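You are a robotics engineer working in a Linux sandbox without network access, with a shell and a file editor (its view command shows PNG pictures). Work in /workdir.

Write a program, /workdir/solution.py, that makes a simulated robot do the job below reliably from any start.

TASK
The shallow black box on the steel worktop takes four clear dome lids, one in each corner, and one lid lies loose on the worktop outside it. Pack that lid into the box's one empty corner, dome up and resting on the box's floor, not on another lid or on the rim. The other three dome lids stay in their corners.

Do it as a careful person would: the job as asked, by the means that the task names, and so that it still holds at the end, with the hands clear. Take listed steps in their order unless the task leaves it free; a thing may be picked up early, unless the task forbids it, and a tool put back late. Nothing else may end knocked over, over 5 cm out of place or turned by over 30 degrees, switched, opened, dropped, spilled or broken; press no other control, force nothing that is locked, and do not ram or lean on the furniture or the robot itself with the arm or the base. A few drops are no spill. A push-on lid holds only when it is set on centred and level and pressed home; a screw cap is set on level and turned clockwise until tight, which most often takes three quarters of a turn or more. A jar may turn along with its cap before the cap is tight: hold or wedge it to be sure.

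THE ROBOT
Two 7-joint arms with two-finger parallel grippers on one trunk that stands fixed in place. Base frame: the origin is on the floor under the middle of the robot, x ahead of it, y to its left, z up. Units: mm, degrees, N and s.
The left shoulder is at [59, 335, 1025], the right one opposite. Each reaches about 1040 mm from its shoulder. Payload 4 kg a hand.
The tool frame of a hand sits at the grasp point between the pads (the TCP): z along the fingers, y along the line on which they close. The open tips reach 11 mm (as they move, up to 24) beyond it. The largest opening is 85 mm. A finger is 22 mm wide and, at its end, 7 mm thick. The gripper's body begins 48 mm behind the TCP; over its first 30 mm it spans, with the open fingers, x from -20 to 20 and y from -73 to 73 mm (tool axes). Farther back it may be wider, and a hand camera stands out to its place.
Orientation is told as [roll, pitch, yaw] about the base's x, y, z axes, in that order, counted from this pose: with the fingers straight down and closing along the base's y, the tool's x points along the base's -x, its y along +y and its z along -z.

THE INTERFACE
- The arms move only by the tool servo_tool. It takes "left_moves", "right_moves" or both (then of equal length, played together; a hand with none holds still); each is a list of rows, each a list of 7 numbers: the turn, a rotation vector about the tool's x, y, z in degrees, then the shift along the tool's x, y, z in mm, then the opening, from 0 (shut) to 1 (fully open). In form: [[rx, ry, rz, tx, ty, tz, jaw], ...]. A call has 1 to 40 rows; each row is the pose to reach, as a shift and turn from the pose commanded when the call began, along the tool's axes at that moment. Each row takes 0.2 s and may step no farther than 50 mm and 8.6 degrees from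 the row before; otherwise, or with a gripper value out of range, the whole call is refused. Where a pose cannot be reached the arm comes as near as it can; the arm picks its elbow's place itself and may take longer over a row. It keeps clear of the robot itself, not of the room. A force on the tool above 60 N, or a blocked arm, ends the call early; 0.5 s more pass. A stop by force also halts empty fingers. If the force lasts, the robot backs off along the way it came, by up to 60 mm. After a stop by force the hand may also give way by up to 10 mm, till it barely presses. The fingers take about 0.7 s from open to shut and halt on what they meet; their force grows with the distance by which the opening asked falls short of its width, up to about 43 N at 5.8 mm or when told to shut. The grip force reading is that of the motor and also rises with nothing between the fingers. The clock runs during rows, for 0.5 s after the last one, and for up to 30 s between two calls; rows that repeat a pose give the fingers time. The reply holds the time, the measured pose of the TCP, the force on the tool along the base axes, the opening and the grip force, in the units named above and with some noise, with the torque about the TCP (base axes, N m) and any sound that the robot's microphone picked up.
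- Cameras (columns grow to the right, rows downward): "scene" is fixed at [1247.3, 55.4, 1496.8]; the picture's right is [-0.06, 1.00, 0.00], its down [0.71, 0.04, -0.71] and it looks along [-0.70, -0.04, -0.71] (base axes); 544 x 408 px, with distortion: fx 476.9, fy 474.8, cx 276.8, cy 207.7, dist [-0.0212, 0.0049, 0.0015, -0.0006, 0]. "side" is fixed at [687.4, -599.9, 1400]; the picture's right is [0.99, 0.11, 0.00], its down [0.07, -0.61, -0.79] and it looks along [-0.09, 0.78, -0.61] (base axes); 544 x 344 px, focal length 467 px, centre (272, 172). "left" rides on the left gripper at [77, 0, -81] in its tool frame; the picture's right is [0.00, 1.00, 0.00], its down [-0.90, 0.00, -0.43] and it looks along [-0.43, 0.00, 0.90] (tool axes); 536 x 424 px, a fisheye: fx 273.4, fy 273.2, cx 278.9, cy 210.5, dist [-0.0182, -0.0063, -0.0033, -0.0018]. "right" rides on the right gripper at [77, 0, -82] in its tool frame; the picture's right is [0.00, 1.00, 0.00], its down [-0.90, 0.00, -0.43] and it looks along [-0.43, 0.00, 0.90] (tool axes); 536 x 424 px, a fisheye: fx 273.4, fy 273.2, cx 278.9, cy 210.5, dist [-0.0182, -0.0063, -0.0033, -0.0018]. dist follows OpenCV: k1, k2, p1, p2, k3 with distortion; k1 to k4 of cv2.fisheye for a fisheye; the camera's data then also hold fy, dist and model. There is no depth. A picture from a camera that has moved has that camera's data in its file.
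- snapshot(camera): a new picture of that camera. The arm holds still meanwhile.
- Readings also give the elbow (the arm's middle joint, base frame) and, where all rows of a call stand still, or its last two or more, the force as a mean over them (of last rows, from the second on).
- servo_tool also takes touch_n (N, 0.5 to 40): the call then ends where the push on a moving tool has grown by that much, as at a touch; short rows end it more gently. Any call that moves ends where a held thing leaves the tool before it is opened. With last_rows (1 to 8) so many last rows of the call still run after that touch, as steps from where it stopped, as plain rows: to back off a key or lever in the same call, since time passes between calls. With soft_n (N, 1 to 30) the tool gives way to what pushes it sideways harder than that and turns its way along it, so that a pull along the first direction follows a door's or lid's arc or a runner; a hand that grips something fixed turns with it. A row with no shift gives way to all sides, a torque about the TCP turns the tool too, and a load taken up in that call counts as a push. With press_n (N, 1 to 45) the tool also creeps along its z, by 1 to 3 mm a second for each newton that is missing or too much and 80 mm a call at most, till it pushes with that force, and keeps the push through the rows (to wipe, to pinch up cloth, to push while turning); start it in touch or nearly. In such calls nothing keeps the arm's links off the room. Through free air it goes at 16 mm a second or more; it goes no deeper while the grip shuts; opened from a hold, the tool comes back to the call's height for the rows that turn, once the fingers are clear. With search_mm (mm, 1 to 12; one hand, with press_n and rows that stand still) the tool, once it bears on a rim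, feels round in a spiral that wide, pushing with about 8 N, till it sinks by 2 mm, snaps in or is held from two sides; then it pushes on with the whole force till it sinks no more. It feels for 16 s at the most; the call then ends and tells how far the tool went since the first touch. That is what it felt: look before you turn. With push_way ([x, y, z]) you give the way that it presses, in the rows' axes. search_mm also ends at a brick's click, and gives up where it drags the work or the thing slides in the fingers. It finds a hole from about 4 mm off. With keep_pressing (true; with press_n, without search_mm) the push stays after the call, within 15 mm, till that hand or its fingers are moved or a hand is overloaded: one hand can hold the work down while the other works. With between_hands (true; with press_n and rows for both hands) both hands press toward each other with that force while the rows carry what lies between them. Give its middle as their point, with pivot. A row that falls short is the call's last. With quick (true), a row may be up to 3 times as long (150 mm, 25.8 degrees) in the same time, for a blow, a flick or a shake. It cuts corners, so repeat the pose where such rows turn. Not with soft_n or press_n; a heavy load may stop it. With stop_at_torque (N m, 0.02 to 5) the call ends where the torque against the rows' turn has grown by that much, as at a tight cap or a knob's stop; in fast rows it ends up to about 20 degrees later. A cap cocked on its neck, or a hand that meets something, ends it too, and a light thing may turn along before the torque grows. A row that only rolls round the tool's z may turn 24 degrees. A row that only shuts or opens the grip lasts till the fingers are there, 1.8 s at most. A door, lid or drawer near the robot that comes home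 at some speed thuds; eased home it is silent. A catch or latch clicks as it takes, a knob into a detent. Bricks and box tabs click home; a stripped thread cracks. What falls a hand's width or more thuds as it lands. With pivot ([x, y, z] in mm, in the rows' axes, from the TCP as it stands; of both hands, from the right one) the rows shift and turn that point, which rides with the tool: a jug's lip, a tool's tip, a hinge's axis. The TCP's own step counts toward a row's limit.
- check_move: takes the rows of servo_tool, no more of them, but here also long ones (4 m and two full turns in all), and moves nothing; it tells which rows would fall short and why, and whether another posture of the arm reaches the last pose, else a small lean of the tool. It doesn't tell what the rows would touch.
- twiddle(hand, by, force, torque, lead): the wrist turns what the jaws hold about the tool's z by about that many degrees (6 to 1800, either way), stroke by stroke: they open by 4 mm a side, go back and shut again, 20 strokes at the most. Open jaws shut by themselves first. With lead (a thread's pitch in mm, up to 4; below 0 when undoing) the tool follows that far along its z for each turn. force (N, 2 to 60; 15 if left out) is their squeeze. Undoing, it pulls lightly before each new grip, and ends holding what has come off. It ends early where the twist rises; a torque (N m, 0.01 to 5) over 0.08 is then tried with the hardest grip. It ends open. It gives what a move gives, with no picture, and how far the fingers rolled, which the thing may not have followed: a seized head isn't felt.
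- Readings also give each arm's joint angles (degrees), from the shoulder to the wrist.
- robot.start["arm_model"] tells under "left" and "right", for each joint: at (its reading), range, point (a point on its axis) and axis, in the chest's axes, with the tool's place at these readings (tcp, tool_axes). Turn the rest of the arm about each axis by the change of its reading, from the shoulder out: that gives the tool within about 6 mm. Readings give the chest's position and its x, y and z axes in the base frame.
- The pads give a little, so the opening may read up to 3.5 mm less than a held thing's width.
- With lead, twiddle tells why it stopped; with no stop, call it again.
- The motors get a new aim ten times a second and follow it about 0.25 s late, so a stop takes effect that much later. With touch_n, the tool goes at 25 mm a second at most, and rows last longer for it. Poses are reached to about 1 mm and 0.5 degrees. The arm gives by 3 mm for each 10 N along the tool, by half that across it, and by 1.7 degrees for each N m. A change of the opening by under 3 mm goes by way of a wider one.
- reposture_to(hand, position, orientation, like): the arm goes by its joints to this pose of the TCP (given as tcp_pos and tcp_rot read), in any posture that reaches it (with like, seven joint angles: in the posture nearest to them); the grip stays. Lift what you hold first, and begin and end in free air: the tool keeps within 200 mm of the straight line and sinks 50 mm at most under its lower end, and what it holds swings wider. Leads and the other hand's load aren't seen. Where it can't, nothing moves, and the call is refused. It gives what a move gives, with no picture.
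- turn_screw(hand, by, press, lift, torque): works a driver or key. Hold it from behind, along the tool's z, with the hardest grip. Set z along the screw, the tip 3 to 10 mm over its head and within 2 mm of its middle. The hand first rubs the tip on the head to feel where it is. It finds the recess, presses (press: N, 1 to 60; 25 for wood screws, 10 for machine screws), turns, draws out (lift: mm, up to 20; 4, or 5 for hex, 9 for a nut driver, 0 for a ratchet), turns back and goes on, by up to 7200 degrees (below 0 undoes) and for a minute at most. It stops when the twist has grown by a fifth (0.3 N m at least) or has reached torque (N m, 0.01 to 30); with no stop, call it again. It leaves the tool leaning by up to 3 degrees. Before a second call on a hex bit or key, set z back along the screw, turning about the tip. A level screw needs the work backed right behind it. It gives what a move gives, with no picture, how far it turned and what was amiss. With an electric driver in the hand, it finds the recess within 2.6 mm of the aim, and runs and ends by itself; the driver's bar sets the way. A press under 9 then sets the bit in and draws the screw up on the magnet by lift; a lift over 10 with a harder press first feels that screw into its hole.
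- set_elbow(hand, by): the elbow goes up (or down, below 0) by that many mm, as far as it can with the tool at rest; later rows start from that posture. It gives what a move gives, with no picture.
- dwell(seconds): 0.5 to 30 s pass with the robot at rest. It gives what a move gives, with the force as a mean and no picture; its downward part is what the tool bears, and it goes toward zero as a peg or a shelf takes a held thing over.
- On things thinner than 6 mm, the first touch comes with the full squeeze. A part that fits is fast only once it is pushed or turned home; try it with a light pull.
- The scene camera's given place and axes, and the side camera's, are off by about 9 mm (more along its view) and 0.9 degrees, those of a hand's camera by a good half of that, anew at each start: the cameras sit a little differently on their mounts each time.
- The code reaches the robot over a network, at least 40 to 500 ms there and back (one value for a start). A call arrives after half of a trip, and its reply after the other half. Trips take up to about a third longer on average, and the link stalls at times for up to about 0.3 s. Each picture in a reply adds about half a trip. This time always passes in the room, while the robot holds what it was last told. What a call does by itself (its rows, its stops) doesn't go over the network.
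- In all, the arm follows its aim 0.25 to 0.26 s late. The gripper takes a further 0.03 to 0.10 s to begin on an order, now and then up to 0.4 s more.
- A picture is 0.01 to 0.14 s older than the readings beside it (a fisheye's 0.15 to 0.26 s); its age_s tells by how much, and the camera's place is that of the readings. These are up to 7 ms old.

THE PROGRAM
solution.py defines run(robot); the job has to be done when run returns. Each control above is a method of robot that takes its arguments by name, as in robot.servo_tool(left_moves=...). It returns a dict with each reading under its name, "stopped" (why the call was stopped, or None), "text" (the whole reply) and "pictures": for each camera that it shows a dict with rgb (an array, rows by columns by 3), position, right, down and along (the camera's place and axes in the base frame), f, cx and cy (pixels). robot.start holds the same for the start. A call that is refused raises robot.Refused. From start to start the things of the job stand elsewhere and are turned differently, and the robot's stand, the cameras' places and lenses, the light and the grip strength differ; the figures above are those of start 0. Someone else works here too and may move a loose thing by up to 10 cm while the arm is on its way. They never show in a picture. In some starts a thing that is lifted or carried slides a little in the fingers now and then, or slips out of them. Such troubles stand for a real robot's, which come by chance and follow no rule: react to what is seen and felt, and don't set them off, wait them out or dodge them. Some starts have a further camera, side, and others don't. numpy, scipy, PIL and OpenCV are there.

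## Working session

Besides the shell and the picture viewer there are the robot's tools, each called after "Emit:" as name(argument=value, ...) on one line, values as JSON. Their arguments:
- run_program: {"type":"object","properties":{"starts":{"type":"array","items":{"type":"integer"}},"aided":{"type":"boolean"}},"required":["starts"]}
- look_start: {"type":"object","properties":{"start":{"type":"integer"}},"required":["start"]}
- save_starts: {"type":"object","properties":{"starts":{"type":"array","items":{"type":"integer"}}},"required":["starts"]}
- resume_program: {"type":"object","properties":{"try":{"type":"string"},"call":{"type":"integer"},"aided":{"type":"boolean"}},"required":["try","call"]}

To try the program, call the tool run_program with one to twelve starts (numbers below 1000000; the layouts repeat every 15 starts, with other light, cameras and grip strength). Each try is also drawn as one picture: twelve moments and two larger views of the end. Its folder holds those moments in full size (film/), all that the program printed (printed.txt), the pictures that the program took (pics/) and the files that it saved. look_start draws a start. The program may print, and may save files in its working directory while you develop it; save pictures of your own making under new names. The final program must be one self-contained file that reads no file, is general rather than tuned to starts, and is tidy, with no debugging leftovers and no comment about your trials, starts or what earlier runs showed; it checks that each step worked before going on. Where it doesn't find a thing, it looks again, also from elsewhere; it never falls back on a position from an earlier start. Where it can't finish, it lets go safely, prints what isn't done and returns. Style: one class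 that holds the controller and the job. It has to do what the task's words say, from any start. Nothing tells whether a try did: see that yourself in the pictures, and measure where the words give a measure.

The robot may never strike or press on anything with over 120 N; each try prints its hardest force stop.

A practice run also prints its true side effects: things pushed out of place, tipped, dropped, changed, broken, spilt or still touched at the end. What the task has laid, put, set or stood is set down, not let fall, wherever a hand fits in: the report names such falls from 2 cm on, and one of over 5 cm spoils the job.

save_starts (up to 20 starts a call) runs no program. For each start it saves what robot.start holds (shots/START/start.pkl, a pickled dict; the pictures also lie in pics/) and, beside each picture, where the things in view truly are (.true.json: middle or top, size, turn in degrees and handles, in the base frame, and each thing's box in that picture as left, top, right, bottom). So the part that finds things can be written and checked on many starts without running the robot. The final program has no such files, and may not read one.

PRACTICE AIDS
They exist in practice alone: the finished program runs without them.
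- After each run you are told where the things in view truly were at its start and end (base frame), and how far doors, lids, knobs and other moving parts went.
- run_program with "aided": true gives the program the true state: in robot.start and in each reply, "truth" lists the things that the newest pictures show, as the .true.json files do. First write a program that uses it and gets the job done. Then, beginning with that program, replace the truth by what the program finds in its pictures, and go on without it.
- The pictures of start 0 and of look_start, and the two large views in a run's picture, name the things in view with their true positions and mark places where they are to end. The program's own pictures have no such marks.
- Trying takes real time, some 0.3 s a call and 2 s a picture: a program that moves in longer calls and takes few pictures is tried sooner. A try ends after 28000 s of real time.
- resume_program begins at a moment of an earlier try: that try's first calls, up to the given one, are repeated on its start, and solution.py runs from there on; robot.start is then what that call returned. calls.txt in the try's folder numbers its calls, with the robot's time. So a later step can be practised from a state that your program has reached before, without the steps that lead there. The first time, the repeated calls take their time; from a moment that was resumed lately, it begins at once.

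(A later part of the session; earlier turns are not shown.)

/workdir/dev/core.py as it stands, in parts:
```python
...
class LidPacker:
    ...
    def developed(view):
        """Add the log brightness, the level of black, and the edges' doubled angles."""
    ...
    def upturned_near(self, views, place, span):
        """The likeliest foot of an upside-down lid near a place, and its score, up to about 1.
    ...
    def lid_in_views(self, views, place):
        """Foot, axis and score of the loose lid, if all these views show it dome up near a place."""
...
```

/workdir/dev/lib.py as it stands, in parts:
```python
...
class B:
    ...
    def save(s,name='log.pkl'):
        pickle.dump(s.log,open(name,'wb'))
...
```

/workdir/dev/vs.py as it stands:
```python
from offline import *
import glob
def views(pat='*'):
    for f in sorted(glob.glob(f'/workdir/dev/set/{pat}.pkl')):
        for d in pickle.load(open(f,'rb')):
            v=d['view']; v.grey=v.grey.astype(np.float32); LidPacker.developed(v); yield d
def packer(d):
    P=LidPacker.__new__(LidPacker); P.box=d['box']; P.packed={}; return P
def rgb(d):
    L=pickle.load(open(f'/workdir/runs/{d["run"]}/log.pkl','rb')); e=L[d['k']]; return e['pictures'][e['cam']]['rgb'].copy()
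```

```bash
cd /workdir && sed -n 600,880p dev/core.py
```

```text
        spans = np.add.outer(place[:2], np.multiply([-1, 1], span + margin * cell))
        feet = self.level_grid(spans, WORKTOP_Z + TRAVEL, cell)
        ground, axes = self.ground(feet), np.zeros_like(feet)
        angles = np.radians(np.arange(0, 360, 4))
        skirt = (LID_RADIUS - 2) * np.c_[np.cos(angles), np.sin(angles), 0 * angles]
        for tilt, way in [(0, 0), *product(range(10, 46, 7), range(0, 360, 15))]:
            turn = Rotation.from_rotvec(tilt * self.spin(self.box[2] + way)[:, 0], degrees=True)
            height = np.max([np.roll(ground, -np.round(point[:2] / cell).astype(int), (0, 1))
                             - point[2] for point in turn.apply(skirt)], axis=0)
            lower = height < feet[..., 2] - 0.3
            feet[lower, 2], axes[lower] = height[lower], turn.apply(UP)
        inner = (slice(margin, -margin),) * 2
        return feet[inner].reshape(-1, 3), axes[inner].reshape(-1, 3)

    # ------------------------------------------------------------------ looking for things

    def surveys(self):
        """Pairs of views of the worktop, each from new places."""
        for x, y, height in ((690, 230, 280), (740, 140, 200), (720, 420, 220), (640, 320, 330)):
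            for hand in HANDS:
                self.rise(hand, TRAVEL)
            self.go({hand: (np.array([x, y * SIDE[hand], WORKTOP_Z + height]), self.leaning(0, 40))
                     for hand in HANDS}, within=15)
            self.views = [self.look(hand) for hand in HANDS]
            yield self.views

    def inspect_box(self):
        """Look at the box from above and note which corners hold a lid."""
        if self.box is not None and self.view_box_from_above():
            return
        for views in self.surveys():
            box, agreement = max(map(self.spot_box, views), key=lambda fit: fit[1])
            if agreement > 0.45:
                self.box = box
                if self.view_box_from_above():
                    return
        raise Setback("the box with its three lids was not found")

    def view_box_from_above(self):
        for height, aside in ((220, 0), (200, 70), (260, -70)):
            view = self.look_at(self.box, height, aside)
            box, agreement = self.spot_box(view)
            if agreement > 0.6:
                self.box = box
                feet = [self.packed_lid(view, corner) for corner in range(4)]
                self.packed = {corner: foot for corner, foot in enumerate(feet) if foot is not None}
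                if len(self.packed) >= 3:
                    return True
        return False

    def packed_lid(self, view, corner):
        """The foot of the lid that stands dome up on the floor of a corner, or None."""
        foot = self.dome_near(view, self.corner_place(corner), 33, least=0.55)
        if foot is None or self.beyond_box(foot) > 3.5 - LID_RADIUS:
            return None
        return foot

    def find_loose_lid(self):
        """Find the lid: where it last was, on the open worktop, or else on the box."""
        if self.lid is not None and self.confirm_lid(self.lid):
            return
        if self.try_views(self.views) or any(map(self.try_views, self.surveys())):
            return
        if not self.confirm_lid(self.from_box([0, 0, 0])):
            raise Setback("the loose lid was not found")

    def try_views(self, views):
        """Take a closer look at the likeliest places for the lid in these views."""
        self.views = []
        feet = self.level_grid(WORK_AREA, WORKTOP_Z, 4.0).reshape(-1, 3)
        guesses = sorted((self.best_dome(view, feet) for view in views), key=lambda guess: -guess[1])
        return any(self.confirm_lid(foot) for foot, score in guesses if score > 0.4)

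    def lid_in_views(self, views, place):
        """Foot, axis and score of the loose lid, if all these views show it dome up near a place."""
        feet, axes = self.resting_poses(place, 140)
        scores = sum(self.dome_score(view, feet, axes) for view in views)
        apart = self.from_lids(feet)
        for least in (30, 16):               # clear of the packed lids, or else half over one
            best = np.where(apart > least, scores, -np.inf).argmax()
            axis, raised = axes[best], feet[best, 2] > WORKTOP_Z + BOX_SHEET
            foot = self.fit_dome(views, feet[best], axis, 4.0 if raised else 0.01)
            score = min(self.dome_score(view, foot[None], axis)[0] for view in views)
            if score > 0.5 and self.from_lids(foot) > 16:
                return foot, axis, score
        return None, UP, 0.5

    def confirm_lid(self, place):
        """Look at a place from two sides; True if both views show the lid in the same pose."""
        views = [self.look_at(place, 170, aside) for aside in (-45, 45)]
        self.lid, self.lid_axis, score = self.lid_in_views(views, place)
        if self.first_place is None:
            self.first_place = self.lid
        else:                                # a lid that fell off the box may have turned over
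            foot, other_score = self.upturned_near(views, place, 140)
            if other_score > score and self.beyond_box(foot) < 250:
                self.lid, self.lid_axis = foot, -UP
        return self.lid is not None

    # ------------------------------------------------------------------ planning

    def free_place(self):
        """The foot in the empty corner that keeps a good gap to the walls and the other lids."""
        shifts = self.level_grid([(-12, 12)] * 2, 0.0, 0.5).reshape(-1, 3)
        feet = self.corner_place(self.corner) + shifts
        gap = np.minimum(-self.beyond_box(feet) - BOX_SHEET, self.from_lids(feet) - LID_RADIUS)
        return feet[np.argmax(gap.clip(max=LID_RADIUS + 9) - 0.05 * np.linalg.norm(shifts, axis=1))]

    def grip_pose(self, foot, heading, grip):
        """Tool pose that puts the fingers' lowest corners at the grip's height beside a lid."""
        axes = self.leaning(heading, grip.lean)
        return foot + grip.height * UP - axes @ PAD_CORNER, axes

    def headings(self, grip, foot):
        """The headings from which the grip reaches a lid there and can rise with it."""
        own, headings = 5 * round(self.bearing(grip.hand, foot) / 5), []
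        for heading in range(own - 55, own + 56, 5):
            tcp, axes = self.grip_pose(foot, heading, grip)
            if min(self.spare_reach(grip.hand, tcp + lift * UP, axes) for lift in (0, 60)) > 0:
                headings.append(heading)
        return headings

    def best_heading(self, grip, foot, enough, axis=UP):
        """The heading nearest to the arm's own with enough room for the open hand, and its room."""
        points = self.hand_points(FULL_OPENING - 2)
        pads = self.hand_points(FULL_OPENING - 2, HAND_BLOCKS[:1])
        own, options = self.bearing(grip.hand, foot), []
        for heading in self.headings(grip, foot):
            tcp, axes = self.grip_pose(foot, heading, grip)
            over_skirt = ((tcp + pads @ axes.T - foot) @ axis).min() + 4
            options.append((heading, min(self.clearance(tcp + points @ axes.T), over_skirt)))
        return max(options, default=(None, -np.inf),
                   key=lambda option: min(option[1], enough) - 0.03 * abs(option[0] - own))

    def grip_worth(self, grip, foot, axis=UP):
        """How well a grip suits a lid there: roomy, low on the dome, upright and not yet failed."""
        heading, room = self.best_heading(grip, foot, 7, axis)
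        if heading is None:
            return -np.inf
        failures = sum(failed.hand == grip.hand and abs(failed.lean - grip.lean) < 6
                       for failed in self.failed_grips)
        return (min(room, 7) - 0.12 * grip.lean - 0.25 * grip.height - 1.5 * failures
                - 0.03 * abs(heading - self.bearing(grip.hand, foot)))

    def grips_for(self, place):
        """Every grip that can set the lid down at a place, with its worth there."""
        for hand, lean, height in product(HANDS, LEANS, GRIP_HEIGHTS):
            grip = SimpleNamespace(hand=hand, lean=lean, height=height, spot=None)
            grip.worth = self.grip_worth(grip, place)
            if np.isfinite(grip.worth):
                yield grip

    def can_pick(self, grip):
        return self.best_heading(grip, self.lid, 15, self.lid_axis)[1] > 2

    def relay_spot(self, grip):
        """The free place on the worktop, nearest to the lid, from where this grip can go on."""
        (x, y, _), (box_x, box_y, _) = self.lid, self.box
        spans = (min(x, box_x) - 20, x), (min(y, box_y) - 60, max(y, box_y) + 60)
        spots = self.level_grid(spans, WORKTOP_Z, 10.0).reshape(-1, 3)
        spots = spots[self.beyond_box(spots) > 95]
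        for spot in spots[np.linalg.norm(spots - self.lid, axis=1).argsort()]:
            tcp, axes = self.grip_pose(spot, self.bearing(grip.hand, spot), grip)
            if self.spare_reach(grip.hand, tcp + 60 * UP, axes) > 10:
                return spot
        return None

    def plan_relay(self, spot):
        """The best grip that takes the lid to a spot on the worktop, or None."""
        if spot is None or np.linalg.norm(spot - self.lid) < 10:
            return None
        grips = filter(self.can_pick, self.grips_for(spot))
        grip = max(grips, key=lambda grip: grip.worth, default=None)
        if grip is not None:
            grip.spot = spot
        return grip

    def plan_grip(self):
        """Choose hand, lean and grip height: for the corner, or for a spot on the worktop first."""
        leans_outside = self.lid[2] > WORKTOP_Z + 1 and self.beyond_box(self.lid) > 0
        plans = [] if leans_outside else self.grips_for(self.free_place())
        for plan in sorted(plans, key=lambda grip: -grip.worth - 2.5 * self.can_pick(grip)):
            grip = plan if self.can_pick(plan) else self.plan_relay(self.relay_spot(plan))
            if grip is not None:
                return grip
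        grip = self.plan_relay(self.beside_box(self.lid))
        if grip is None:
            raise Setback("no hand reaches both the lid and a place for it")
        return grip

    def crossing_heading(self, gate):
        """The heading with one finger ahead of the lid and one behind it as it crosses the wall.

        A lid that slips there is then trapped between the fingers and the rim and cannot tumble.
        Gives the nearest one that the arm reaches, and how far off that is.
        """
        x, y, _ = self.nearest_wall(gate)[0]
        along = np.degrees(np.arctan2(y, x)) + 90
        options = [(abs((heading - along + 90) % 180 - 90), heading)
                   for heading in self.headings(self.grip, gate)]
        return min(options, default=(np.inf, None))[::-1]

    def nearest_pass(self, way):
        """How near a way comes to the middle of any packed lid."""
        return min(self.from_lids(np.linspace(*leg, 20)).min() for leg in pairwise(way))

    def way_cost(self, way):
        """The length of a way over the box, and more for passing near or over the packed lids."""
        length = sum(np.linalg.norm((last - first)[:2]) for first, last in pairwise(way))
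        nearest = self.nearest_pass(way)
        return length + 100 * (nearest < NEAR_LID) + 200 * (nearest < LID_RADIUS)

    def plan_way(self, place):
        """The places that the held lid passes over the box, from where it first has to be high."""
        start = self.held_foot()
        endings = [place], [self.from_box([0, 0, BOX_SHEET]), place]
        plain = min(([start, *ending] for ending in endings), key=self.way_cost)
        if self.beyond_box(start) < LID_RADIUS - 2:
            return plain
        nearest, farthest = min(start[0], place[0]) - 15, max(start[0], place[0], 900) + 15
        room, options = min(GATE, self.beyond_box(start)) - 3, [(np.inf, plain)]
        for ending, angle in product(endings, self.box[2] + np.arange(0, 360, 5)):
            ray = ending[0] + np.outer(np.arange(0, 400, 2), self.spin(angle)[:, 0])
            gate = ray[np.argmax(self.beyond_box(ray) > GATE)]
            free = self.beyond_box(np.linspace(start, gate, 30)).min() > room
            if free and nearest < gate[0] < farthest:
                cost = self.way_cost([gate, *ending]) + 0.1 * np.linalg.norm(gate - start)
                options.append((cost + self.crossing_heading(gate)[1], [gate, *ending]))
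        return min(options, key=lambda option: option[0])[1]

    # ------------------------------------------------------------------ handling the lid

    def held_foot(self):
        tcp, axes = self.pose(self.grip.hand)
        return tcp + axes @ self.grip.offset

    def held_axes(self):
        return self.pose(self.grip.hand)[1]

    def has_slid(self):
        """Notice a lid that has slid down in the fingers or out of them: the fingers close in."""
        grip = self.grip
        width = self.opening(grip.hand)
        if width < GRIP_OPENING + 1.5 or self.state[grip.hand + "_finger_force"] < 1.5:
            self.let_go()
            raise Slip("the lid slipped out of the fingers")
        if width > grip.width - 2.5:
            return False
        height = DOME_CENTRE + np.sqrt(max(DOME_RADIUS ** 2 - width ** 2 / 4, 0))
        grip.offset = grip.offset - (height - grip.height) * UP @ self.held_axes()
        grip.height, grip.width, grip.droop = height, width, grip.droop + 4
        return True

    def check_hold(self):
        if self.grip is not None and self.has_slid():
            raise Slip("the lid slid in the fingers")

    def aim_at(self, place):
        """Choose the heading with which the held lid is to be set down at a place."""
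        heading, _ = self.best_heading(self.grip, place, enough=7)
        if heading is None:
            raise Setback("the place for the lid is out of this hand's reach")
        self.grip.heading = heading

    def axes_over(self, place):
        """Tool axes for holding the lid over a place, as near to the chosen heading as can be."""
        grip = self.grip
        headings = self.headings(grip, place) or [grip.heading]
        return self.leaning(min(headings, key=lambda each: abs(each - grip.heading)), grip.lean)

    def holding_pose(self, place, height, axes):
        """Tool pose that holds the lid over a place, with its foot at a height above the worktop."""
        return np.array([place[0], place[1], WORKTOP_Z + height]) - axes @ self.grip.offset, axes

    def carry_to(self, place, height, axes, step=25.0, within=4.0):
        goal = self.holding_pose(place, height, axes)
        row = self.row_to(self.grip.hand, *goal)
        if np.linalg.norm(row[:3]) > 2 or np.linalg.norm(row[3:]) > within:
            self.go({self.grip.hand: goal}, within, step)

    def lift_to(self, height):
```

```bash
cd /workdir && cat dev/harness.py; echo -----; cat dev/x_flip.py; echo -----; cat dev/x_peek.py; echo ----; cat dev/x_base.py; echo ----; cat dev/x_2.py; echo; cat dev/t.sh; cat dev/q15.py
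```

```text
# ---- practice harness
import pickle
_LOG=[]; _F=open('trace.txt','w')
def _p(*a): print(*a,file=_F,flush=True)
np.set_printoptions(precision=1,suppress=True,linewidth=200)
class _Spy:
    def __init__(s,r): s.r=r; s.start=r.start; s.Refused=r.Refused; s.last=dict(r.start); s.n=0; _LOG.append(dict(cam=None,**r.start))
    def __getattr__(s,name):
        def call(**k):
            out=getattr(s.r,name)(**k); s.n+=1; s.last={**s.last,**out}
            if name=='snapshot':
                _LOG.append(dict(cam=k['camera'],call=s.n,**s.last))
                T=[(t['centre'],t['tilt'],t['foot_top_z'][0]) for t in out.get('truth',[]) if t['name']=='dome lid']
                _p(f'  #{s.n} snap',k['camera'],f'pic{len(_LOG)-1}',[t for t in T if t[0] not in s.__dict__.setdefault('packed',[])])
                s.packed+=[t[0] for t in T if t[2]==803 and out.get('time',0)<12]
            elif name=='reposture_to': _p(f'  #{s.n} t{out["time"]} REPOSTURE',k['hand'],out[k['hand']+'_tcp_pos'],out[k['hand']+'_tcp_rot'],out[k['hand']+'_joint angles'],out['stopped'])
            elif name=='check_move': _p(f'  #{s.n} check',out['text'][:170])
            else:
                for h in HANDS:
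                    if h+'_moves' in k: _p(f'  #{s.n} t{out["time"]}',h,len(k[h+'_moves']),out[h+'_tcp_pos'],out[h+'_tcp_rot'],'op',out[h+'_opening'],out[h+'_finger_force'],'F',out[h+'_ft_force'],(out['stopped'] or '')[:110],[l for l in out['text'].split('\n') if 'sound' in l or 'heard' in l] or '')
            return out
        return call
def _wrap(name,show):
    if not hasattr(LidPacker,name): return
    f=getattr(LidPacker,name)
    def g(self,*a,**k):
        try: r=f(self,*a,**k)
        except Setback as e: _p(name,'SETBACK',e); raise
        _p(name,show(self,r)); return r
    setattr(LidPacker,name,g)
_wrap('follow_box',lambda s,r:s.box)
_wrap('view_box_from_above',lambda s,r:(r,s.box,{c:s.to_box(f) for c,f in s.packed.items()}))
_wrap('confirm_lid',lambda s,r:(s.lid,(s.lid_axis*100).round()))
_wrap('plan_way',lambda s,r:[s.to_box(p) for p in r])
_wrap('plan_grip',lambda s,r:r)
_wrap('hover_over_lid',lambda s,r:s.lid)
_wrap('pick_up',lambda s,r:s.grip)
_wrap('look_into_corner',lambda s,r:(s.grip.offset,s.to_box(s.held_foot()),s.to_box(s.free_place())))
_wrap('lower_onto',lambda s,r:(r,s.held_foot()))
_wrap('put_on_worktop',lambda s,r:'')
_wrap('put_into_corner',lambda s,r:'')
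_wrap('plan_pinch',lambda s,r:(r[0],r[1][0],r[1][1][:,2]*100,r[2][0]))
_wrap('reaches',lambda s,r:r)
_wrap('turn_lid_over',lambda s,r:'')
_wrap('work_round',lambda s,r:r)
def run(robot):
    try: LidPacker(_Spy(robot)).run()
    finally: pickle.dump(_LOG,open('log.pkl','wb'))
-----

# ---- staged flip: the first time, the held lid is turned over and let go above the worktop
_deliver=LidPacker.deliver
def _d(self):
    LidPacker.deliver=_deliver
    g=self.grip; h=g.hand; foot=self.held_foot(); p,a=self.pose(h); self.grip=None
    p=p+[25,0,0]; p[2]=WORKTOP_Z+115
    self.glide({h:(p,a)},15.0)
    sense=-np.sign(self.state[h+"_joint angles"][6])*self.arms[h].roll_sense
    b=self.leaning(self.bearing(h,p),80)
    self.glide({h:(p,b)}); self.glide({h:(p,b@self.spin(150*sense))})
    self.glide({h:(p-20*UP,b@self.spin(150*sense))},touch_n=3)
    self.set_opening(h,85); self.glide({h:(p+100*UP,b@self.spin(150*sense))}); self.glide({h:(p+100*UP,b)})
    self.lid=foot; _p('STAGED')
LidPacker.deliver=_d
-----

# ---- a picture with the truth after each step of the turn-over
_tlo=LidPacker.turn_lid_over; _servo=LidPacker.servo
def _s(self,rows,**o):
    r=_servo(self,rows,**o)
    for h in rows:
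        T=self.robot.r.snapshot(camera='scene')['truth']+self.robot.r.snapshot(camera=h)['truth']
        _p('     J',self.state[h+'_joint angles'],{(tuple(t['centre']),t['tilt']) for t in T if t['name']=='dome lid' and self.from_lids(np.array(t['centre']))>4})
    return r
def _t(self):
    LidPacker.servo=_s
    try: _tlo(self)
    finally: LidPacker.servo=_servo
LidPacker.turn_lid_over=_t
----

np.set_printoptions(precision=1,suppress=True,linewidth=200)
def bare(robot,jaw):
    s=LidPacker.__new__(LidPacker); s.robot=robot; s.state=robot.start; s.jaw=dict(zip(HANDS,jaw)); s.grip=None
    return s
def rep(s,h,tag=''):
    o=s.state; print(tag,o['time'],o[h+'_tcp_pos'],'op',o[h+'_opening'],o[h+'_finger_force'],'F',o[h+'_ft_force'])
def truth(s,h):
    o=s.robot.snapshot(camera=h); print('   ',[(t['centre'],t['tilt']) for t in o['truth'] if t['name']=='dome lid'])
----
def run(robot):
    np.set_printoptions(precision=0)
    s=LidPacker(robot); s.turn_cameras_up()
    def home(hand):
        position, axes = s.rest_pose(hand)
        s.glide({hand:(s.pose(hand)[0]+80*UP,s.pose(hand)[1])})
        turn = Rotation.from_matrix(axes @ FINGERS_DOWN).as_euler("xyz", degrees=True)
        s.state = robot.reposture_to(hand=hand, position=position.tolist(), orientation=turn.tolist(), like=REST_POSTURE)
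    for hand in HANDS: home(hand)
    hand='right'; print('sense',[s.arms[h].roll_sense for h in HANDS])
    for (x,y),side,swing in product(((770,-150),(880,60)),(1,-1),(-35,0,35)):
        p=np.array([x,y,910.]); b=s.bearing(hand,p)
        a1=s.leaning(b+swing,60); a2=s.leaning(b+swing,72)@s.spin(-150*side)
        out=[]
        for q,a in((p,a1),(p,a2),(p-40*UP,a2),(p-40*UP-70*a2[:,2],a2)):
            s.glide({hand:(q,a)}); r=s.row_to(hand,q,a)
            out.append(f"{np.array(s.state[hand+'_joint angles'])}" if len(out) in(0,3) else '')
            out[-1]+=f" {np.linalg.norm(r[3:]):.0f}mm{np.linalg.norm(r[:3]):.0f}d"
        print(x,y,side,swing,*out,np.array(s.state[hand+'_elbow']))
        s.glide({hand:(p+60*UP,a1)}); home(hand)

#!/bin/bash
# compact trace: t.sh run [from] [to]
sed -e 's/np.float64//g; s/array//g; s/namespace//; s/stopped in row \([0-9]*\) ([a-z]* hand): the force.*/TOUCH\1/; s/stopped in row \([0-9]*\) ([a-z]* hand): the held.*/LEFT\1/; s/\.0\([],)]\)/\1/g; s/\(worth=([-0-9]*\.[0-9]\)[0-9]*/\1/; s/  */ /g' /workdir/runs/$1/trace.txt | awk -v a=${2:-0} -v b=${3:-9999} '/^ #/{n=substr($1,2)+0} n>=a&&n<=b' | cut -c1-190
import glob,re,sys
for d in sorted(sum([glob.glob(f'runs/{n}_start*') for n in sys.argv[1:]],[])):
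    try: T=open(d+'/trace.txt').read().split('\n')
    except Exception: continue
    out=[]
    for i,l in enumerate(T):
        if l.startswith('pick_up') and 'SETBACK' not in l:
            m=re.search(r"lean=(\d+), height=(\d+)",l)
            a=re.search(r"\[([-\d.]+), ([-\d.]+), ([-\d.]+)\] \[.*op ([\d.]+) ([\d.]+) F \[.*, ([-\d.]+)\]",T[i-1])
            b=re.search(r"\[([-\d.]+), ([-\d.]+), ([-\d.]+)\] \[",T[i-2])
            out.append(f"| L{m[1]} h{m[2]} op{a[4]} dz{float(a[3])-float(b[3]):.1f} Fz{a[6]}")
        if 'SETBACK the lid sl' in l and l.startswith('put'):
            a=re.search(r"\[([-\d.]+), ([-\d.]+), ([-\d.]+)\] \[.*op ([\d.]+) ([\d.]+) F \[.*, ([-\d.]+)\]",T[i-1])
            if a: out.append(f"SLIP z{float(a[3]):.0f} op{a[4]}/{a[5]} Fz{a[6]}")
        if re.search(r"\], (1[2-8]\d), 8",l) and 'FLIP' not in out: out.append('FLIP')
    print(d[5:],*out)
```

```bash
cd /workdir && cat runs/032_*/printed.txt | cut -c1-220; ls runs/032_*; grep -n -i "stop" runs/032_*/calls.txt | head; sed -n 1,12p runs/032_*/calls.txt | cut -c1-250
```

```text
sense [np.float64(1.0), np.float64(-1.0)]
770 -150 1 -35 [ 68.  75.  79.  90. -74.  19.  -2.] 1mm0d  1mm0d  1mm0d [ 79.  80.  74. 100.  -8.   1.  75.] 2mm0d [ 152.   74. 1088.]
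770 -150 1 0 [  48.   57.   57.  104. -141.   42.  110.] 1mm0d  3mm4d  41mm3d [  44.  126.  138.  110. -168.   80.  176.] 67mm4d [ 313. -104.  773.]
770 -150 1 35 [  19.   55.   39.   87. -109.   67.  122.] 3mm0d  3mm0d  2mm0d [-50.  91. -82.  97.  77.  10. 166.] 4mm0d [ 324. -658. 1023.]
770 -150 -1 -35 [ 68.  75.  80.  89. -72.  21.  -3.] 2mm0d  3mm0d  1mm0d [  79.   80.   73.  101. -162.   -0.  -72.] 3mm0d [ 151.   76. 1094.]
770 -150 -1 0 [  48.   57.   57.  103. -140.   42.  110.] 3mm1d  4mm0d  2mm0d [  32.   52.   25.  122. -175.   64.    8.] 4mm0d [ 348. -157. 1281.]
770 -150 -1 35 [  20.   55.   40.   88. -110.   68.  122.] 1mm0d  1mm0d  1mm0d [  -1.   55.   16.   99. -113.   71.   -2.] 2mm0d [ 407. -342. 1262.]
880 60 1 -35 [ 54.  87.  94.  35. -56.  44. -42.] 3mm0d  1mm0d  2mm0d [ 69.  89.  83.  59. -30.  23.  90.] 2mm0d [ 219.   59. 1028.]
880 60 1 0 [  43.   68.   46.   60. -108.   23.   73.] 6mm0d  3mm0d  3mm0d [  48.  123.  142.   86. -170.   63.  175.] 2mm0d [304. -78. 795.]
880 60 1 35 [ 21.  75.  37.  32. -98.  58.  84.] 4mm0d  2mm15d  39mm15d [  -1.  105. -130.   45.   92.   42.  175.] 64mm14d [ 465. -354.  919.]
880 60 -1 -35 [ 53.  87.  95.  34. -56.  45. -42.] 3mm0d  1mm14d  39mm14d [  58.  101.  120.   49.  -83.   40. -175.] 64mm13d [285.  13. 937.]
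880 60 -1 0 [  44.   68.   47.   60. -110.   24.   75.] 3mm0d  4mm0d  19mm2d [  32.   61.   13.   79. -173.   31.   13.] 24mm1d [ 375. -137. 1224.]
880 60 -1 35 [ 22.  75.  37.  33. -98.  57.  84.] 2mm0d  3mm0d  2mm0d [  15.   70.   21.   58. -111.   61.  -30.] 1mm0d [ 441. -230. 1168.]
calls.txt
film
film.png
pics
printed.txt
solution.py
1 3.4 s servo_tool
2 5.1 s servo_tool
3 14.0 s reposture_to
4 15.7 s servo_tool
5 23.9 s reposture_to
6 28.0 s servo_tool
7 35.6 s servo_tool
8 37.2 s servo_tool
9 38.9 s servo_tool
10 46.6 s servo_tool
11 48.2 s servo_tool
12 52.1 s reposture_to
```

```bash
cd /workdir && dev/t.sh 031_start199 30 75 | cut -c1-170
```

```text
 #30 t94.6 left 15 [719.2, 101.3, 1019.2] [-0.2, 31.8, 160.6] op 85.2 0.0 F [0.5, 0.9, 0.3] 
 #31 snap left pic9 [([748, -185, 822], 180, 800)]
view_box_from_above (True, ([791.7, 75.9, 6.5]), {0: ([55.8, 50.2, 3. ]), 1: ([-55.4, 50.8, 3. ]), 3: ([ 55.8, -50.6, 3. ])})
 #32 t99.7 left 15 [520, 401.4, 1078.9] [0.4, 30.1, 179.8] op 85.2 0.0 F [-0.1, 0.4, 0] 
 #33 t102.8 right 12 [725.3, -261.1, 970.5] [-0.4, 32, -170.2] op 85.2 0.1 F [1.1, -0.4, -0.5] 
 #34 snap right pic10 [([748, -185, 822], 180, 800)]
 #35 t105.1 right 5 [710.7, -173.8, 969.2] [0.3, 32.2, -169.7] op 85.2 0.0 F [-0.6, -0.1, 0.5] 
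 #36 snap right pic11 [([748, -185, 822], 180, 800)]
confirm_lid (([ 749. , -184.9, 844. ]), ([ -0., -0., -100.]))
 #37 check every row is in reach
reaches True
plan_pinch ('right', ([ 745.8, -227.9, 851.4]), ([ 77.1, 16.5, -61.6]), ([ 781.7, -153.9, 910. ]))
 #38 t110.9 right 6 [745.9, -228.9, 926] [0.1, 51.9, -168] op 85.2 0.0 F [0.5, -0.3, 0.4] 
 J [40, 46.9, 53.8, 105.5, -120.3, 37.5, 103.3] {((748, -185, 822), 180)}
 #39 snap right pic12 [([748, -185, 822], 180, 800)]
 #40 t113.9 right 2 [745.8, -228.5, 926.1] [0.1, 51.9, -168] op 26.0 0.1 F [0.2, 1, -0.1] 
 J [40.1, 46.8, 53.8, 105.5, -120.3, 37.5, 103.2] {((748, -185, 822), 180)}
 #41 t119.5 right 21 [745.6, -227.9, 851.9] [0.1, 51.9, -168] op 26.0 0.0 F [-0.8, 0.1, 0.6] 
 J [39.4, 57, 52.9, 107.3, -134.3, 44, 111.6] {((748, -185, 822), 180)}
 #42 t121.6 right 2 [746.4, -225.7, 856.3] [-1.1, 52.2, -168.9] op 4.5 33.6 F [-0.5, 1.4, 5.2] 
 J [39.1, 56.5, 52.7, 107.2, -134, 44.3, 111.3] {((742, -188, 823), 175)}
 #43 t125.2 right 11 [744.8, -228.9, 922.3] [0.9, 51.7, -167.4] op 3.0 32.4 F [-0.3, -0.7, 0.7] 
 J [40.2, 47.2, 53.6, 105.8, -121, 37.3, 104.1] {((743, -195, 881), 165), ((743, -195, 882), 165)}
 #44 t127.1 right 3 [745.1, -227.4, 926.7] [0.2, 51.9, -167.4] op 3.0 33.6 F [0, 0, -0.7] 
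 J [39.8, 46.6, 53.4, 105.5, -120.1, 37.7, 103.7] {((743, -194, 886), 165)}
 #45 t129.6 right 6 [782.5, -154.7, 909.9] [0.3, 52.2, -167.7] op 3.0 32.6 F [0.3, 0.4, 0] 
 J [43.6, 51.7, 49.7, 95.9, -119.9, 28.7, 94.9] {((781, -121, 870), 165)}
 #46 t135.9 right 29 [781.9, -151.4, 911.8] [84.4, -23.1, -78.8] op 3.0 32.4 F [0.6, -0.2, 0] 
 J [57.3, 126.1, 117.9, 108.5, -175.4, 54.7, 155.9] {((815, -186, 890), 61)}
 #47 t137.9 right 16 [782.2, -150.4, 908.4] [84, -23.9, -78.6] op 3.0 33.1 F [1.2, -0.8, 0] 
 J [57.6, 126.1, 117.5, 108.3, -175.1, 54.5, 156.9] {((815, -186, 887), 60)}
 #48 t139.8 right 2 [782.2, -150.7, 908.4] [84, -23.9, -78.6] op 25.9 0.1 F [0, 0.1, 0.7] 
 J [57.5, 126.1, 117.5, 108.3, -175.1, 54.5, 156.9] {((789, -101, 822), 180)}
 #49 t142.1 right 23 [768.2, -153.1, 910.6] [83.8, -25.5, -78.1] op 25.9 0.0 F [0.3, -0.4, -0.1] 
 J [58.8, 126, 116.4, 111.2, -175.4, 56.8, 159.5] {((789, -101, 822), 180)}
 #50 t144.4 right 20 [754.6, -153.7, 911.9] [83.7, -27, -78] op 25.9 0.2 F [1.1, -0.4, 0.3] 
 J [60.4, 126.3, 115.7, 113.8, -174.9, 58.1, 160.9] {((789, -101, 822), 180)}
 #51 t146.6 right 17 [744.5, -156, 914.1] [83.6, -28.5, -77.9] op 25.9 0.1 F [0.8, -0.2, -0.9] 
 J [61.4, 126, 114.7, 115.9, -174.8, 59.4, 163.1] {((789, -101, 822), 180)}
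turn_lid_over SETBACK a hand fell 62 mm short
work_round SETBACK a hand fell 62 mm short
 #52 t148.9 right 2 [744.6, -156, 914.1] [83.6, -28.5, -77.9] op 85.1 0.1 F [0, 0.3, 1] 
 #53 t150.7 right 4 [744.3, -155.9, 945.4] [83.6, -28.5, -77.9] op 85.1 0.1 F [-0.3, -0.3, 0.5] 
 #54 t157.3 right 30 [521.5, -401.1, 1080.2] [-0.1, 30.2, -179.9] op 85.1 0.2 F [0.1, 0.5, -0.6] 
 #55 t159.7 REPOSTURE right [520.5, -399.8, 1080.5] [0, 30.1, 180] [67.2, 16.9, 100.6, 107.8, -39.8, 53.7, 48.1] None
 #56 t163.4 left 15 [720.2, 102.1, 1019.8] [-0.4, 32.1, 160.6] op 85.2 0.1 F [0.3, 0, -0.4] 
 #57 snap left pic13 [([789, -101, 822], 180, 800)]
view_box_from_above (True, ([791.7, 76.2, 6.5]), {0: ([55.6, 50.2, 3. ]), 1: ([-55.4, 50.8, 3. ]), 3: ([ 55.7, -50.4, 3. ])})
 #58 t168.7 left 15 [521.4, 400.9, 1079.4] [0.4, 30, 179.8] op 85.2 0.0 F [-0.2, 0.3, 0.4] 
 #59 t172.0 right 13 [733.7, -212, 969.1] [-0.3, 31.8, -166.5] op 85.1 0.2 F [0.5, -0.1, -0.3] 
 #60 snap right pic14 [([789, -101, 822], 180, 800)]
 #61 t174.4 right 5 [713.2, -125.1, 970.5] [0.3, 31.9, -165.8] op 85.1 0.0 F [0.1, 0.4, 0.3] 
 #62 snap right pic15 [([789, -101, 822], 180, 800)]
confirm_lid (([789.7, -99.9, 844. ]), ([ -0., -0., -100.]))
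 #63 check every row is in reach
reaches True
plan_pinch ('right', ([ 790.7, -143. , 851.4]), ([ 75.1, 23.9, -61.6]), ([ 781.7, -153.6, 910. ]))
 #64 t180.5 right 6 [791.3, -142.6, 925.7] [-0.2, 52.2, -162.4] op 85.1 0.0 F [0.9, -0.4, 0] 
 J [39.1, 49.4, 45.5, 92.5, -112.7, 30.8, 94.6] {((789, -101, 822), 180)}
 #65 snap right pic16 [([789, -101, 822], 180, 800)]
 #66 t183.6 right 2 [791.4, -142.4, 925.8] [-0.1, 52.2, -162.4] op 26.1 0.0 F [-0.5, -0.3, 1.3] 
 J [39.1, 49.4, 45.6, 92.6, -112.8, 30.9, 94.7] {((789, -101, 822), 180)}
 #67 t189.1 right 21 [790.4, -142.9, 852.1] [-0.1, 52.2, -162.4] op 26.1 0.0 F [-0.7, 0.1, 0.5] 
 J [39.9, 58.6, 47.2, 94.6, -128.7, 36.3, 105.4] {((789, -101, 822), 180)}
 #68 t191.2 right 2 [790.4, -142.9, 852.4] [-0.2, 52.2, -162.4] op 6.4 36.9 F [-0.4, -0.6, 0.4] 
 J [39.9, 58.5, 47.2, 94.6, -128.7, 36.3, 105.4] {((786, -101, 822), 178)}
 #69 t194.9 right 11 [791, -143.2, 926] [0.2, 51.6, -162.1] op 6.4 36.9 F [-0.7, -0.3, 0.4] 
 J [39.1, 49.3, 45.6, 92.2, -110.9, 30.6, 93.1] {((786, -102, 895), 179)}
 #70 t196.8 right 3 [781.8, -153.3, 909.8] [-0.2, 52.3, -162.9] op 6.4 36.7 F [-0.4, -0.4, 0.9] 
 J [39.7, 50.7, 47, 95.9, -119, 33.2, 100.3] {((778, -112, 879), 178)}
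 #71 t203.2 right 29 [781.4, -150.9, 911.9] [83.6, -23.7, -77.8] op 6.4 37.0 F [0, -0.7, 0.6] 
 J [56.5, 126.1, 118.8, 108.7, -175.1, 56.4, 156.1] {((810, -181, 880), 75)}
 #72 t205.1 right 16 [781.9, -150.2, 908] [83.8, -24.6, -77.9] op 6.4 37.1 F [0.4, -0.2, -0.1] 
 J [57.1, 126.1, 117.7, 108.4, -175.7, 55.5, 157.8] {((810, -181, 877), 74)}
 #73 t207.2 right 2 [781.9, -150.3, 907.9] [83.7, -24.6, -77.8] op 25.9 0.1 F [0.8, 0.5, 0.4] 
 J [57.1, 126.1, 117.7, 108.4, -175.7, 55.5, 157.8] {((812, -139, 824), 166), ((813, -138, 824), 169)}
 #74 t209.8 right 23 [763.9, -153.3, 909.8] [83.5, -26.3, -77.7] op 25.9 0.2 F [0.4, -0.7, 0.4] 
 J [59.1, 126.3, 116.4, 112, -175.4, 57.6, 160.1] {((817, -136, 822), 180)}
 #75 t212.1 right 19 [750.9, -155.1, 912.7] [83.2, -28, -77.1] op 25.9 0.1 F [0.5, 0.8, 0] 
 J [60.2, 126.1, 115.5, 114.7, -175.3, 59.9, 162.5] {((817, -136, 822), 180)}
```

```bash
cd /workdir && ls shots | head -30; python3 - <<'E'
from PIL import Image
import glob,json
ims=[]
for s in range(15):
    f=glob.glob(f'shots/{s}/pics/*scene.png')
    if f: ims.append(Image.open(f[0]).resize((408,306)))
W=Image.new('RGB',(408*4,306*4))
for i,m in enumerate(ims): W.paste(m,((i%4)*408,(i//4)*306))
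W.save('dev/allscenes.png')
for s in range(15):
    f=glob.glob(f'shots/{s}/pics/*scene.true.json')
    T=json.load(open(f[0]))
    T=T if isinstance(T,list) else T.get('things',T)
    print(s,[(t['name'],t['centre']) for t in T if t['name']!='dome lid' or t['centre'][2]<824])
E
```

```text
0
1
10
11
12
13
14
15
16
17
18
19
2
3
4
5
6
7
8
9
0 [('dome lid', [820.0, -122.0, 822.0]), ('lid caddy', [802.0, 164.0, 818.0])]
1 [('dome lid', [808.0, -329.0, 822.0]), ('lid caddy', [852.0, 292.0, 818.0])]
2 [('dome lid', [803.0, -130.0, 822.0]), ('lid caddy', [773.0, 253.0, 818.0]), ('coffee cup', [761.0, -587.0, 834.0])]
3 [('dome lid', [766.0, -25.0, 822.0]), ('lid caddy', [808.0, 373.0, 818.0]), ('coffee cup', [811.0, -537.0, 834.0])]
4 [('dome lid', [777.0, -207.0, 822.0]), ('lid caddy', [792.0, 77.0, 818.0])]
5 [('dome lid', [853.0, -204.0, 822.0]), ('lid caddy', [901.0, 291.0, 818.0])]
6 [('dome lid', [829.0, -258.0, 822.0]), ('lid caddy', [903.0, 309.0, 818.0])]
7 [('dome lid', [797.0, -180.0, 822.0]), ('lid caddy', [866.0, 116.0, 818.0])]
8 [('dome lid', [801.0, -279.0, 822.0]), ('lid caddy', [823.0, -28.0, 818.0]), ('coffee cup', [811.0, -587.0, 834.0])]
9 [('dome lid', [840.0, -368.0, 822.0]), ('lid caddy', [888.0, 62.0, 818.0])]
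10 [('dome lid', [931.0, -135.0, 822.0]), ('lid caddy', [829.0, 334.0, 818.0])]
11 [('dome lid', [777.0, -5.0, 822.0]), ('lid caddy', [837.0, 239.0, 818.0])]
12 [('dome lid', [802.0, 63.0, 822.0]), ('lid caddy', [832.0, 321.0, 818.0])]
13 [('dome lid', [812.0, -91.0, 822.0]), ('lid caddy', [830.0, 290.0, 818.0])]
14 [('dome lid', [785.0, -311.0, 822.0]), ('lid caddy', [871.0, 220.0, 818.0])]
```

View /workdir/dev/allscenes.png

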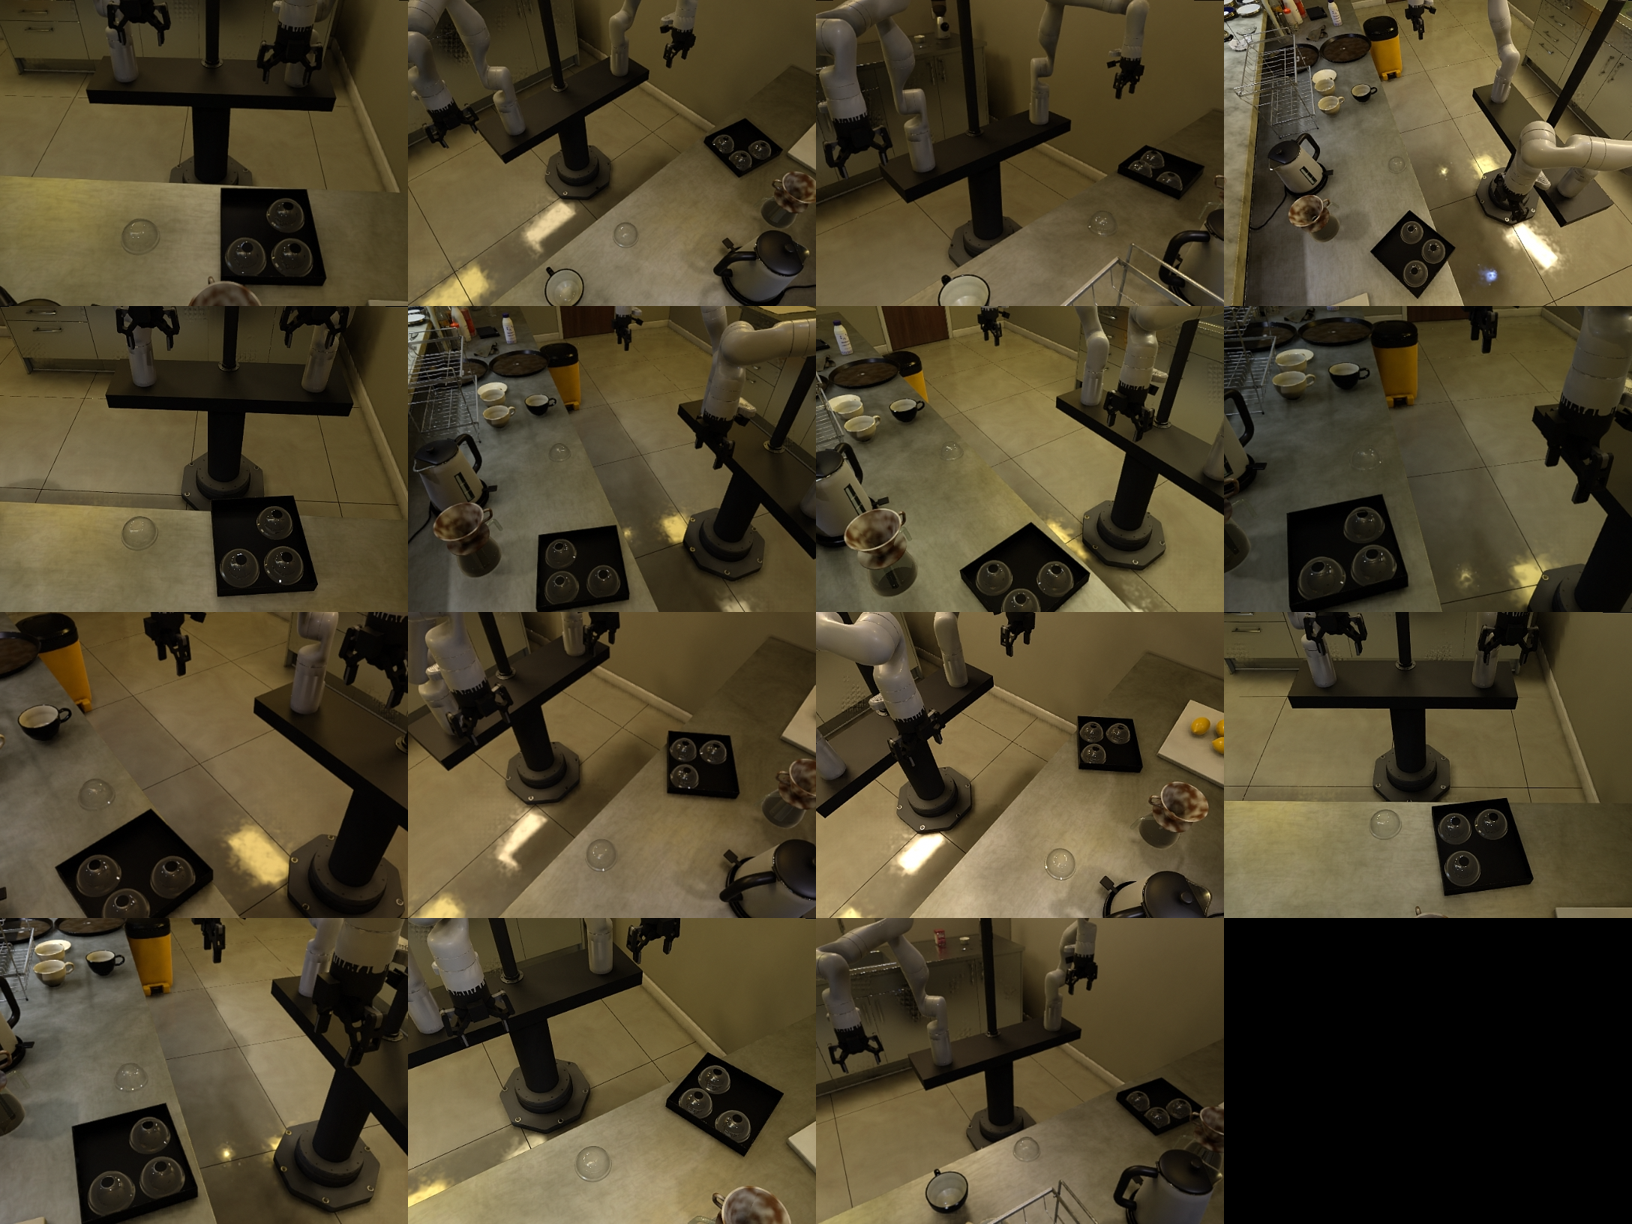

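```bash
cd /workdir && cat dev/q24.py; cat dev/offline.py; cat dev/q23.py | head -40; ls -la dev/*.pkl
```

```text
from vs import *
from scipy.signal import fftconvolve
from multiprocessing import Pool
import warnings; warnings.simplefilter('ignore')
def ring_scores(P,view,grid,sig,R,per):
    shade=P.shade(view,grid)
    xx,xy,yy=(gaussian_filter(shade,sig,o) for o in((2,0),(1,1),(0,2)))
    bend=np.nan_to_num(xx-yy+2j*xy); bend/=np.abs(bend)+3e-4
    sp=P.level_grid([(-48,48)]*2,0,1.0)@[1,1j,0]
    off=(abs(sp)-R)/per
    ring=(1-off**2)*np.exp(-off**2/2-2j*np.angle(sp))
    return -fftconvolve(bend,ring/np.abs(ring).sum(),'same').real
VAR=[(1.3,40.8,1.6),(1.3,40.8,1.9),(1.3,41.3,1.9),(1.0,41,1.6),(1.6,41,1.9)]
def one(p):
    P=packer(p)
    for v in p['views']: v.grey=v.grey.astype(np.float32); v.shade=np.log(v.grey+8)
    G=P.level_grid(np.add.outer(p['place'][:2],[-185,185]),842.,1.0)
    s=f"{p['run']:13s} {p['k']:2d} "+('none' if p['flip'] is None else 'FLIP'+('box' if p['flip'][2]>845 else 'top'))
    for var in VAR:
        T=np.mean([ring_scores(P,v,G,*var) for v in p['views']],0).ravel(); C=G.reshape(-1,3); b=T.argmax()
        s+=f" | {T[b]:.2f}"
        if p['flip'] is not None:
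            far=np.linalg.norm((C-p['flip'])[:,:2],axis=1)>15
            s+=f" e{np.linalg.norm((C[b]-p['flip'])[:2]):.0f} bg{T[far].max():.2f}"
    if p['flip'] is None:
        t=min(p['lids'],key=lambda t:np.linalg.norm((t['centre']-C[b])[:2]),default=None)
        s+=f" | at {C[b][:2]} "+(f"lid {np.linalg.norm((t['centre']-C[b])[:2]):.0f} tilt {t['tilt']}" if t else '')
    return s
if __name__=='__main__':
    with Pool(2) as p: R=p.map(one,pickle.load(open('pairs.pkl','rb')))
    print(*[r for r in R if 'FLIP' in r],sep='\n')
    N=[r for r in R if 'none' in r]; print(len(N)); print(*sorted(N,key=lambda r:-float(r.split('|')[2]))[:14],sep='\n')
from data import *
import importlib, core, time, sys
from core import *
np.set_printoptions(precision=1,suppress=True,linewidth=190)
class Fake:
    def __init__(s,L): s.start=L[0]
    def snapshot(s,camera): return s.e
def replay(L):
    r=Fake(L); P=LidPacker(r)
    def look(k):
        r.e=L[k]; P.state={**P.state,**L[k]}; return P.look(L[k]['cam'])
    return P,look
from vs import *
from scipy.signal import fftconvolve
from multiprocessing import Pool
import warnings; warnings.simplefilter('ignore')
sp=LidPacker.level_grid([(-48,48)]*2,0,1.0)@[1,1j,0]
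def conv(f,R,w,k=2):
    ring=(abs(abs(sp)-R)<w)*np.exp(-1j*k*np.angle(sp)); return fftconvolve(f,ring/np.abs(ring).sum(),'same').real
def stats(P,v,G):
    shade=P.shade(v,G); out=[]
    def bend(sig,eps):
        xx,xy,yy=(gaussian_filter(shade,sig,o) for o in((2,0),(1,1),(0,2)))
        b=np.nan_to_num(xx-yy+2j*xy); return b/(np.abs(b)+eps)
    def grad(sig,eps):
        g=np.nan_to_num(gaussian_filter(shade,sig,(1,0))+1j*gaussian_filter(shade,sig,(0,1))); return (g/(np.abs(g)+eps))**2
    b=bend(1.3,3e-4)
    out.append(-conv(b,41,1))
    out.append(-conv(b,40.8,1)+conv(b,44,1)*.6+conv(b,37.5,1)*.4)
    out.append(conv(b**2,41.5,3,4))
    out.append(conv(grad(1.0,1e-3),42,3.5))
    out.append(conv(grad(1.0,2e-3),42,3.5)-conv(b,41,1)*.5)
    return out
def one(fn):
    c=None; out=[]
    for d in views(fn):
        F=[t for t in d['lids'] if t['tilt']>150]
        if F: c=np.array(F[0]['centre'])
        if c is None: continue
        P=packer(d); v=d['view']; px=P.project(v,c)
        e=v.position-c; ang=np.degrees(np.arctan2(np.hypot(*e[:2]),e[2]))
        if not(60<px[0]<480 and 30<px[1]<330) or np.linalg.norm(e)>400 or np.isnan(P.sample(v.grey,px[None])[0]): continue
        G=P.level_grid(np.add.outer(c[:2],[-170,170]),842.,1.0); r=np.linalg.norm((G-c)[...,:2],axis=-1); out_=(P.beyond_box(G)>35)&(r>15)
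        out.append((round(ang),f"{fn:12s} d{np.linalg.norm(e):.0f} "+' | '.join(f"{S[r<4].max():.2f} {S[out_].max():.2f}" for S in stats(P,v,G))))
    return out
if __name__=='__main__':
    with Pool(2) as p: R=sum(p.map(one,['017_start5','020_start1','020_start2','020_start8','023_start13','015_start12','015_start19','015_start4']),[])
    for r in sorted(R): print(*r)
-rw-r--r-- 1 agent agent      1458 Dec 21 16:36 dev/mounts.pkl
-rw-r--r-- 1 agent agent      2268 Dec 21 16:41 dev/mounts2.pkl
-rw-r--r-- 1 agent agent 154804083 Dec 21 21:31 dev/pairs.pkl
-rw-r--r-- 1 agent agent  43772550 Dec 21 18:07 dev/q3.pkl
-rw-r--r-- 1 agent agent     87913 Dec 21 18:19 dev/q5.pkl
```

```bash
cd /workdir/dev && cat vs.py; cat > q25.py <<'E'
from vs import *
from multiprocessing import Pool
import warnings; warnings.simplefilter('ignore')
def one(p):
    P=packer(p)
    V=[]
    for v in p['views']:
        v.grey=v.grey.astype(np.float32); V.append(P.developed(v))
    foot,ring=P.upturned_near(V,p['place'],140)
    dome=None
    if ring>0.45 or p['flip'] is not None:
        lid,axis,dome=P.lid_in_views(V,p['place']); dome=round(dome,2) if lid is not None else 0
    t=min(p['lids'],key=lambda t:np.linalg.norm((t['centre']-foot)[:2]),default=None)
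    return (p['flip'] is not None,round(ring,2),dome,p['run'],p['k'],None if t is None else (round(np.linalg.norm((t['centre']-foot)[:2])),t['tilt']))
if __name__=='__main__':
    with Pool(2) as p: R=p.map(one,pickle.load(open('pairs.pkl','rb')))
    print(len(R))
    for r in sorted(R,key=lambda r:(-r[0],-r[1])):
        if r[2] is not None: print(*r)
E
time python3 q25.py
```

```text
from offline import *
import glob
def views(pat='*'):
    for f in sorted(glob.glob(f'/workdir/dev/set/{pat}.pkl')):
        for d in pickle.load(open(f,'rb')):
            v=d['view']; v.grey=v.grey.astype(np.float32); LidPacker.developed(v); yield d
def packer(d):
    P=LidPacker.__new__(LidPacker); P.box=d['box']; P.packed={}; return P
def rgb(d):
    L=pickle.load(open(f'/workdir/runs/{d["run"]}/log.pkl','rb')); e=L[d['k']]; return e['pictures'][e['cam']]['rgb'].copy()multiprocessing.pool.RemoteTraceback: 
"""
Traceback (most recent call last):
  File "/workdir/dev/q25.py", line 12, in one
    lid,axis,dome=P.lid_in_views(V,p['place']); dome=round(dome,2) if lid is not None else 0
                  ~~~~~~~~~~~~~~^^^^^^^^^^^^^^
  File "/workdir/dev/core.py", line 675, in lid_in_views
    feet, axes = self.resting_poses(place, 140)
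                 ~~~~~~~~~~~~~~~~~~^^^^^^^^^^^^
  File "/workdir/dev/core.py", line 602, in resting_poses
    ground, axes = self.ground(feet), np.zeros_like(feet)
                   ~~~~~~~~~~~^^^^^^
  File "/workdir/dev/core.py", line 159, in ground
    apart = self.from_lids(points).clip(HOLE_RADIUS, DOME_RADIUS)
            ~~~~~~~~~~~~~~^^^^^^^^
  File "/workdir/dev/core.py", line 153, in from_lids
    return np.min(apart, axis=0)
           ~~~~~~^^^^^^^^^^^^^^^
ValueError: zero-size array to reduction operation minimum which has no identity
"""

The above exception was the direct cause of the following exception:

Traceback (most recent call last):
  File "/workdir/dev/q25.py", line 16, in <module>
    with Pool(2) as p: R=p.map(one,pickle.load(open('pairs.pkl','rb')))
                         ~~~~~^^^^^^^^^^^^^^^^^^^^^^^^^^^^^^^^^^^^^^^^^
ValueError: zero-size array to reduction operation minimum which has no identity

real	0m8.801s
user	0m10.353s
sys	0m1.551s
```

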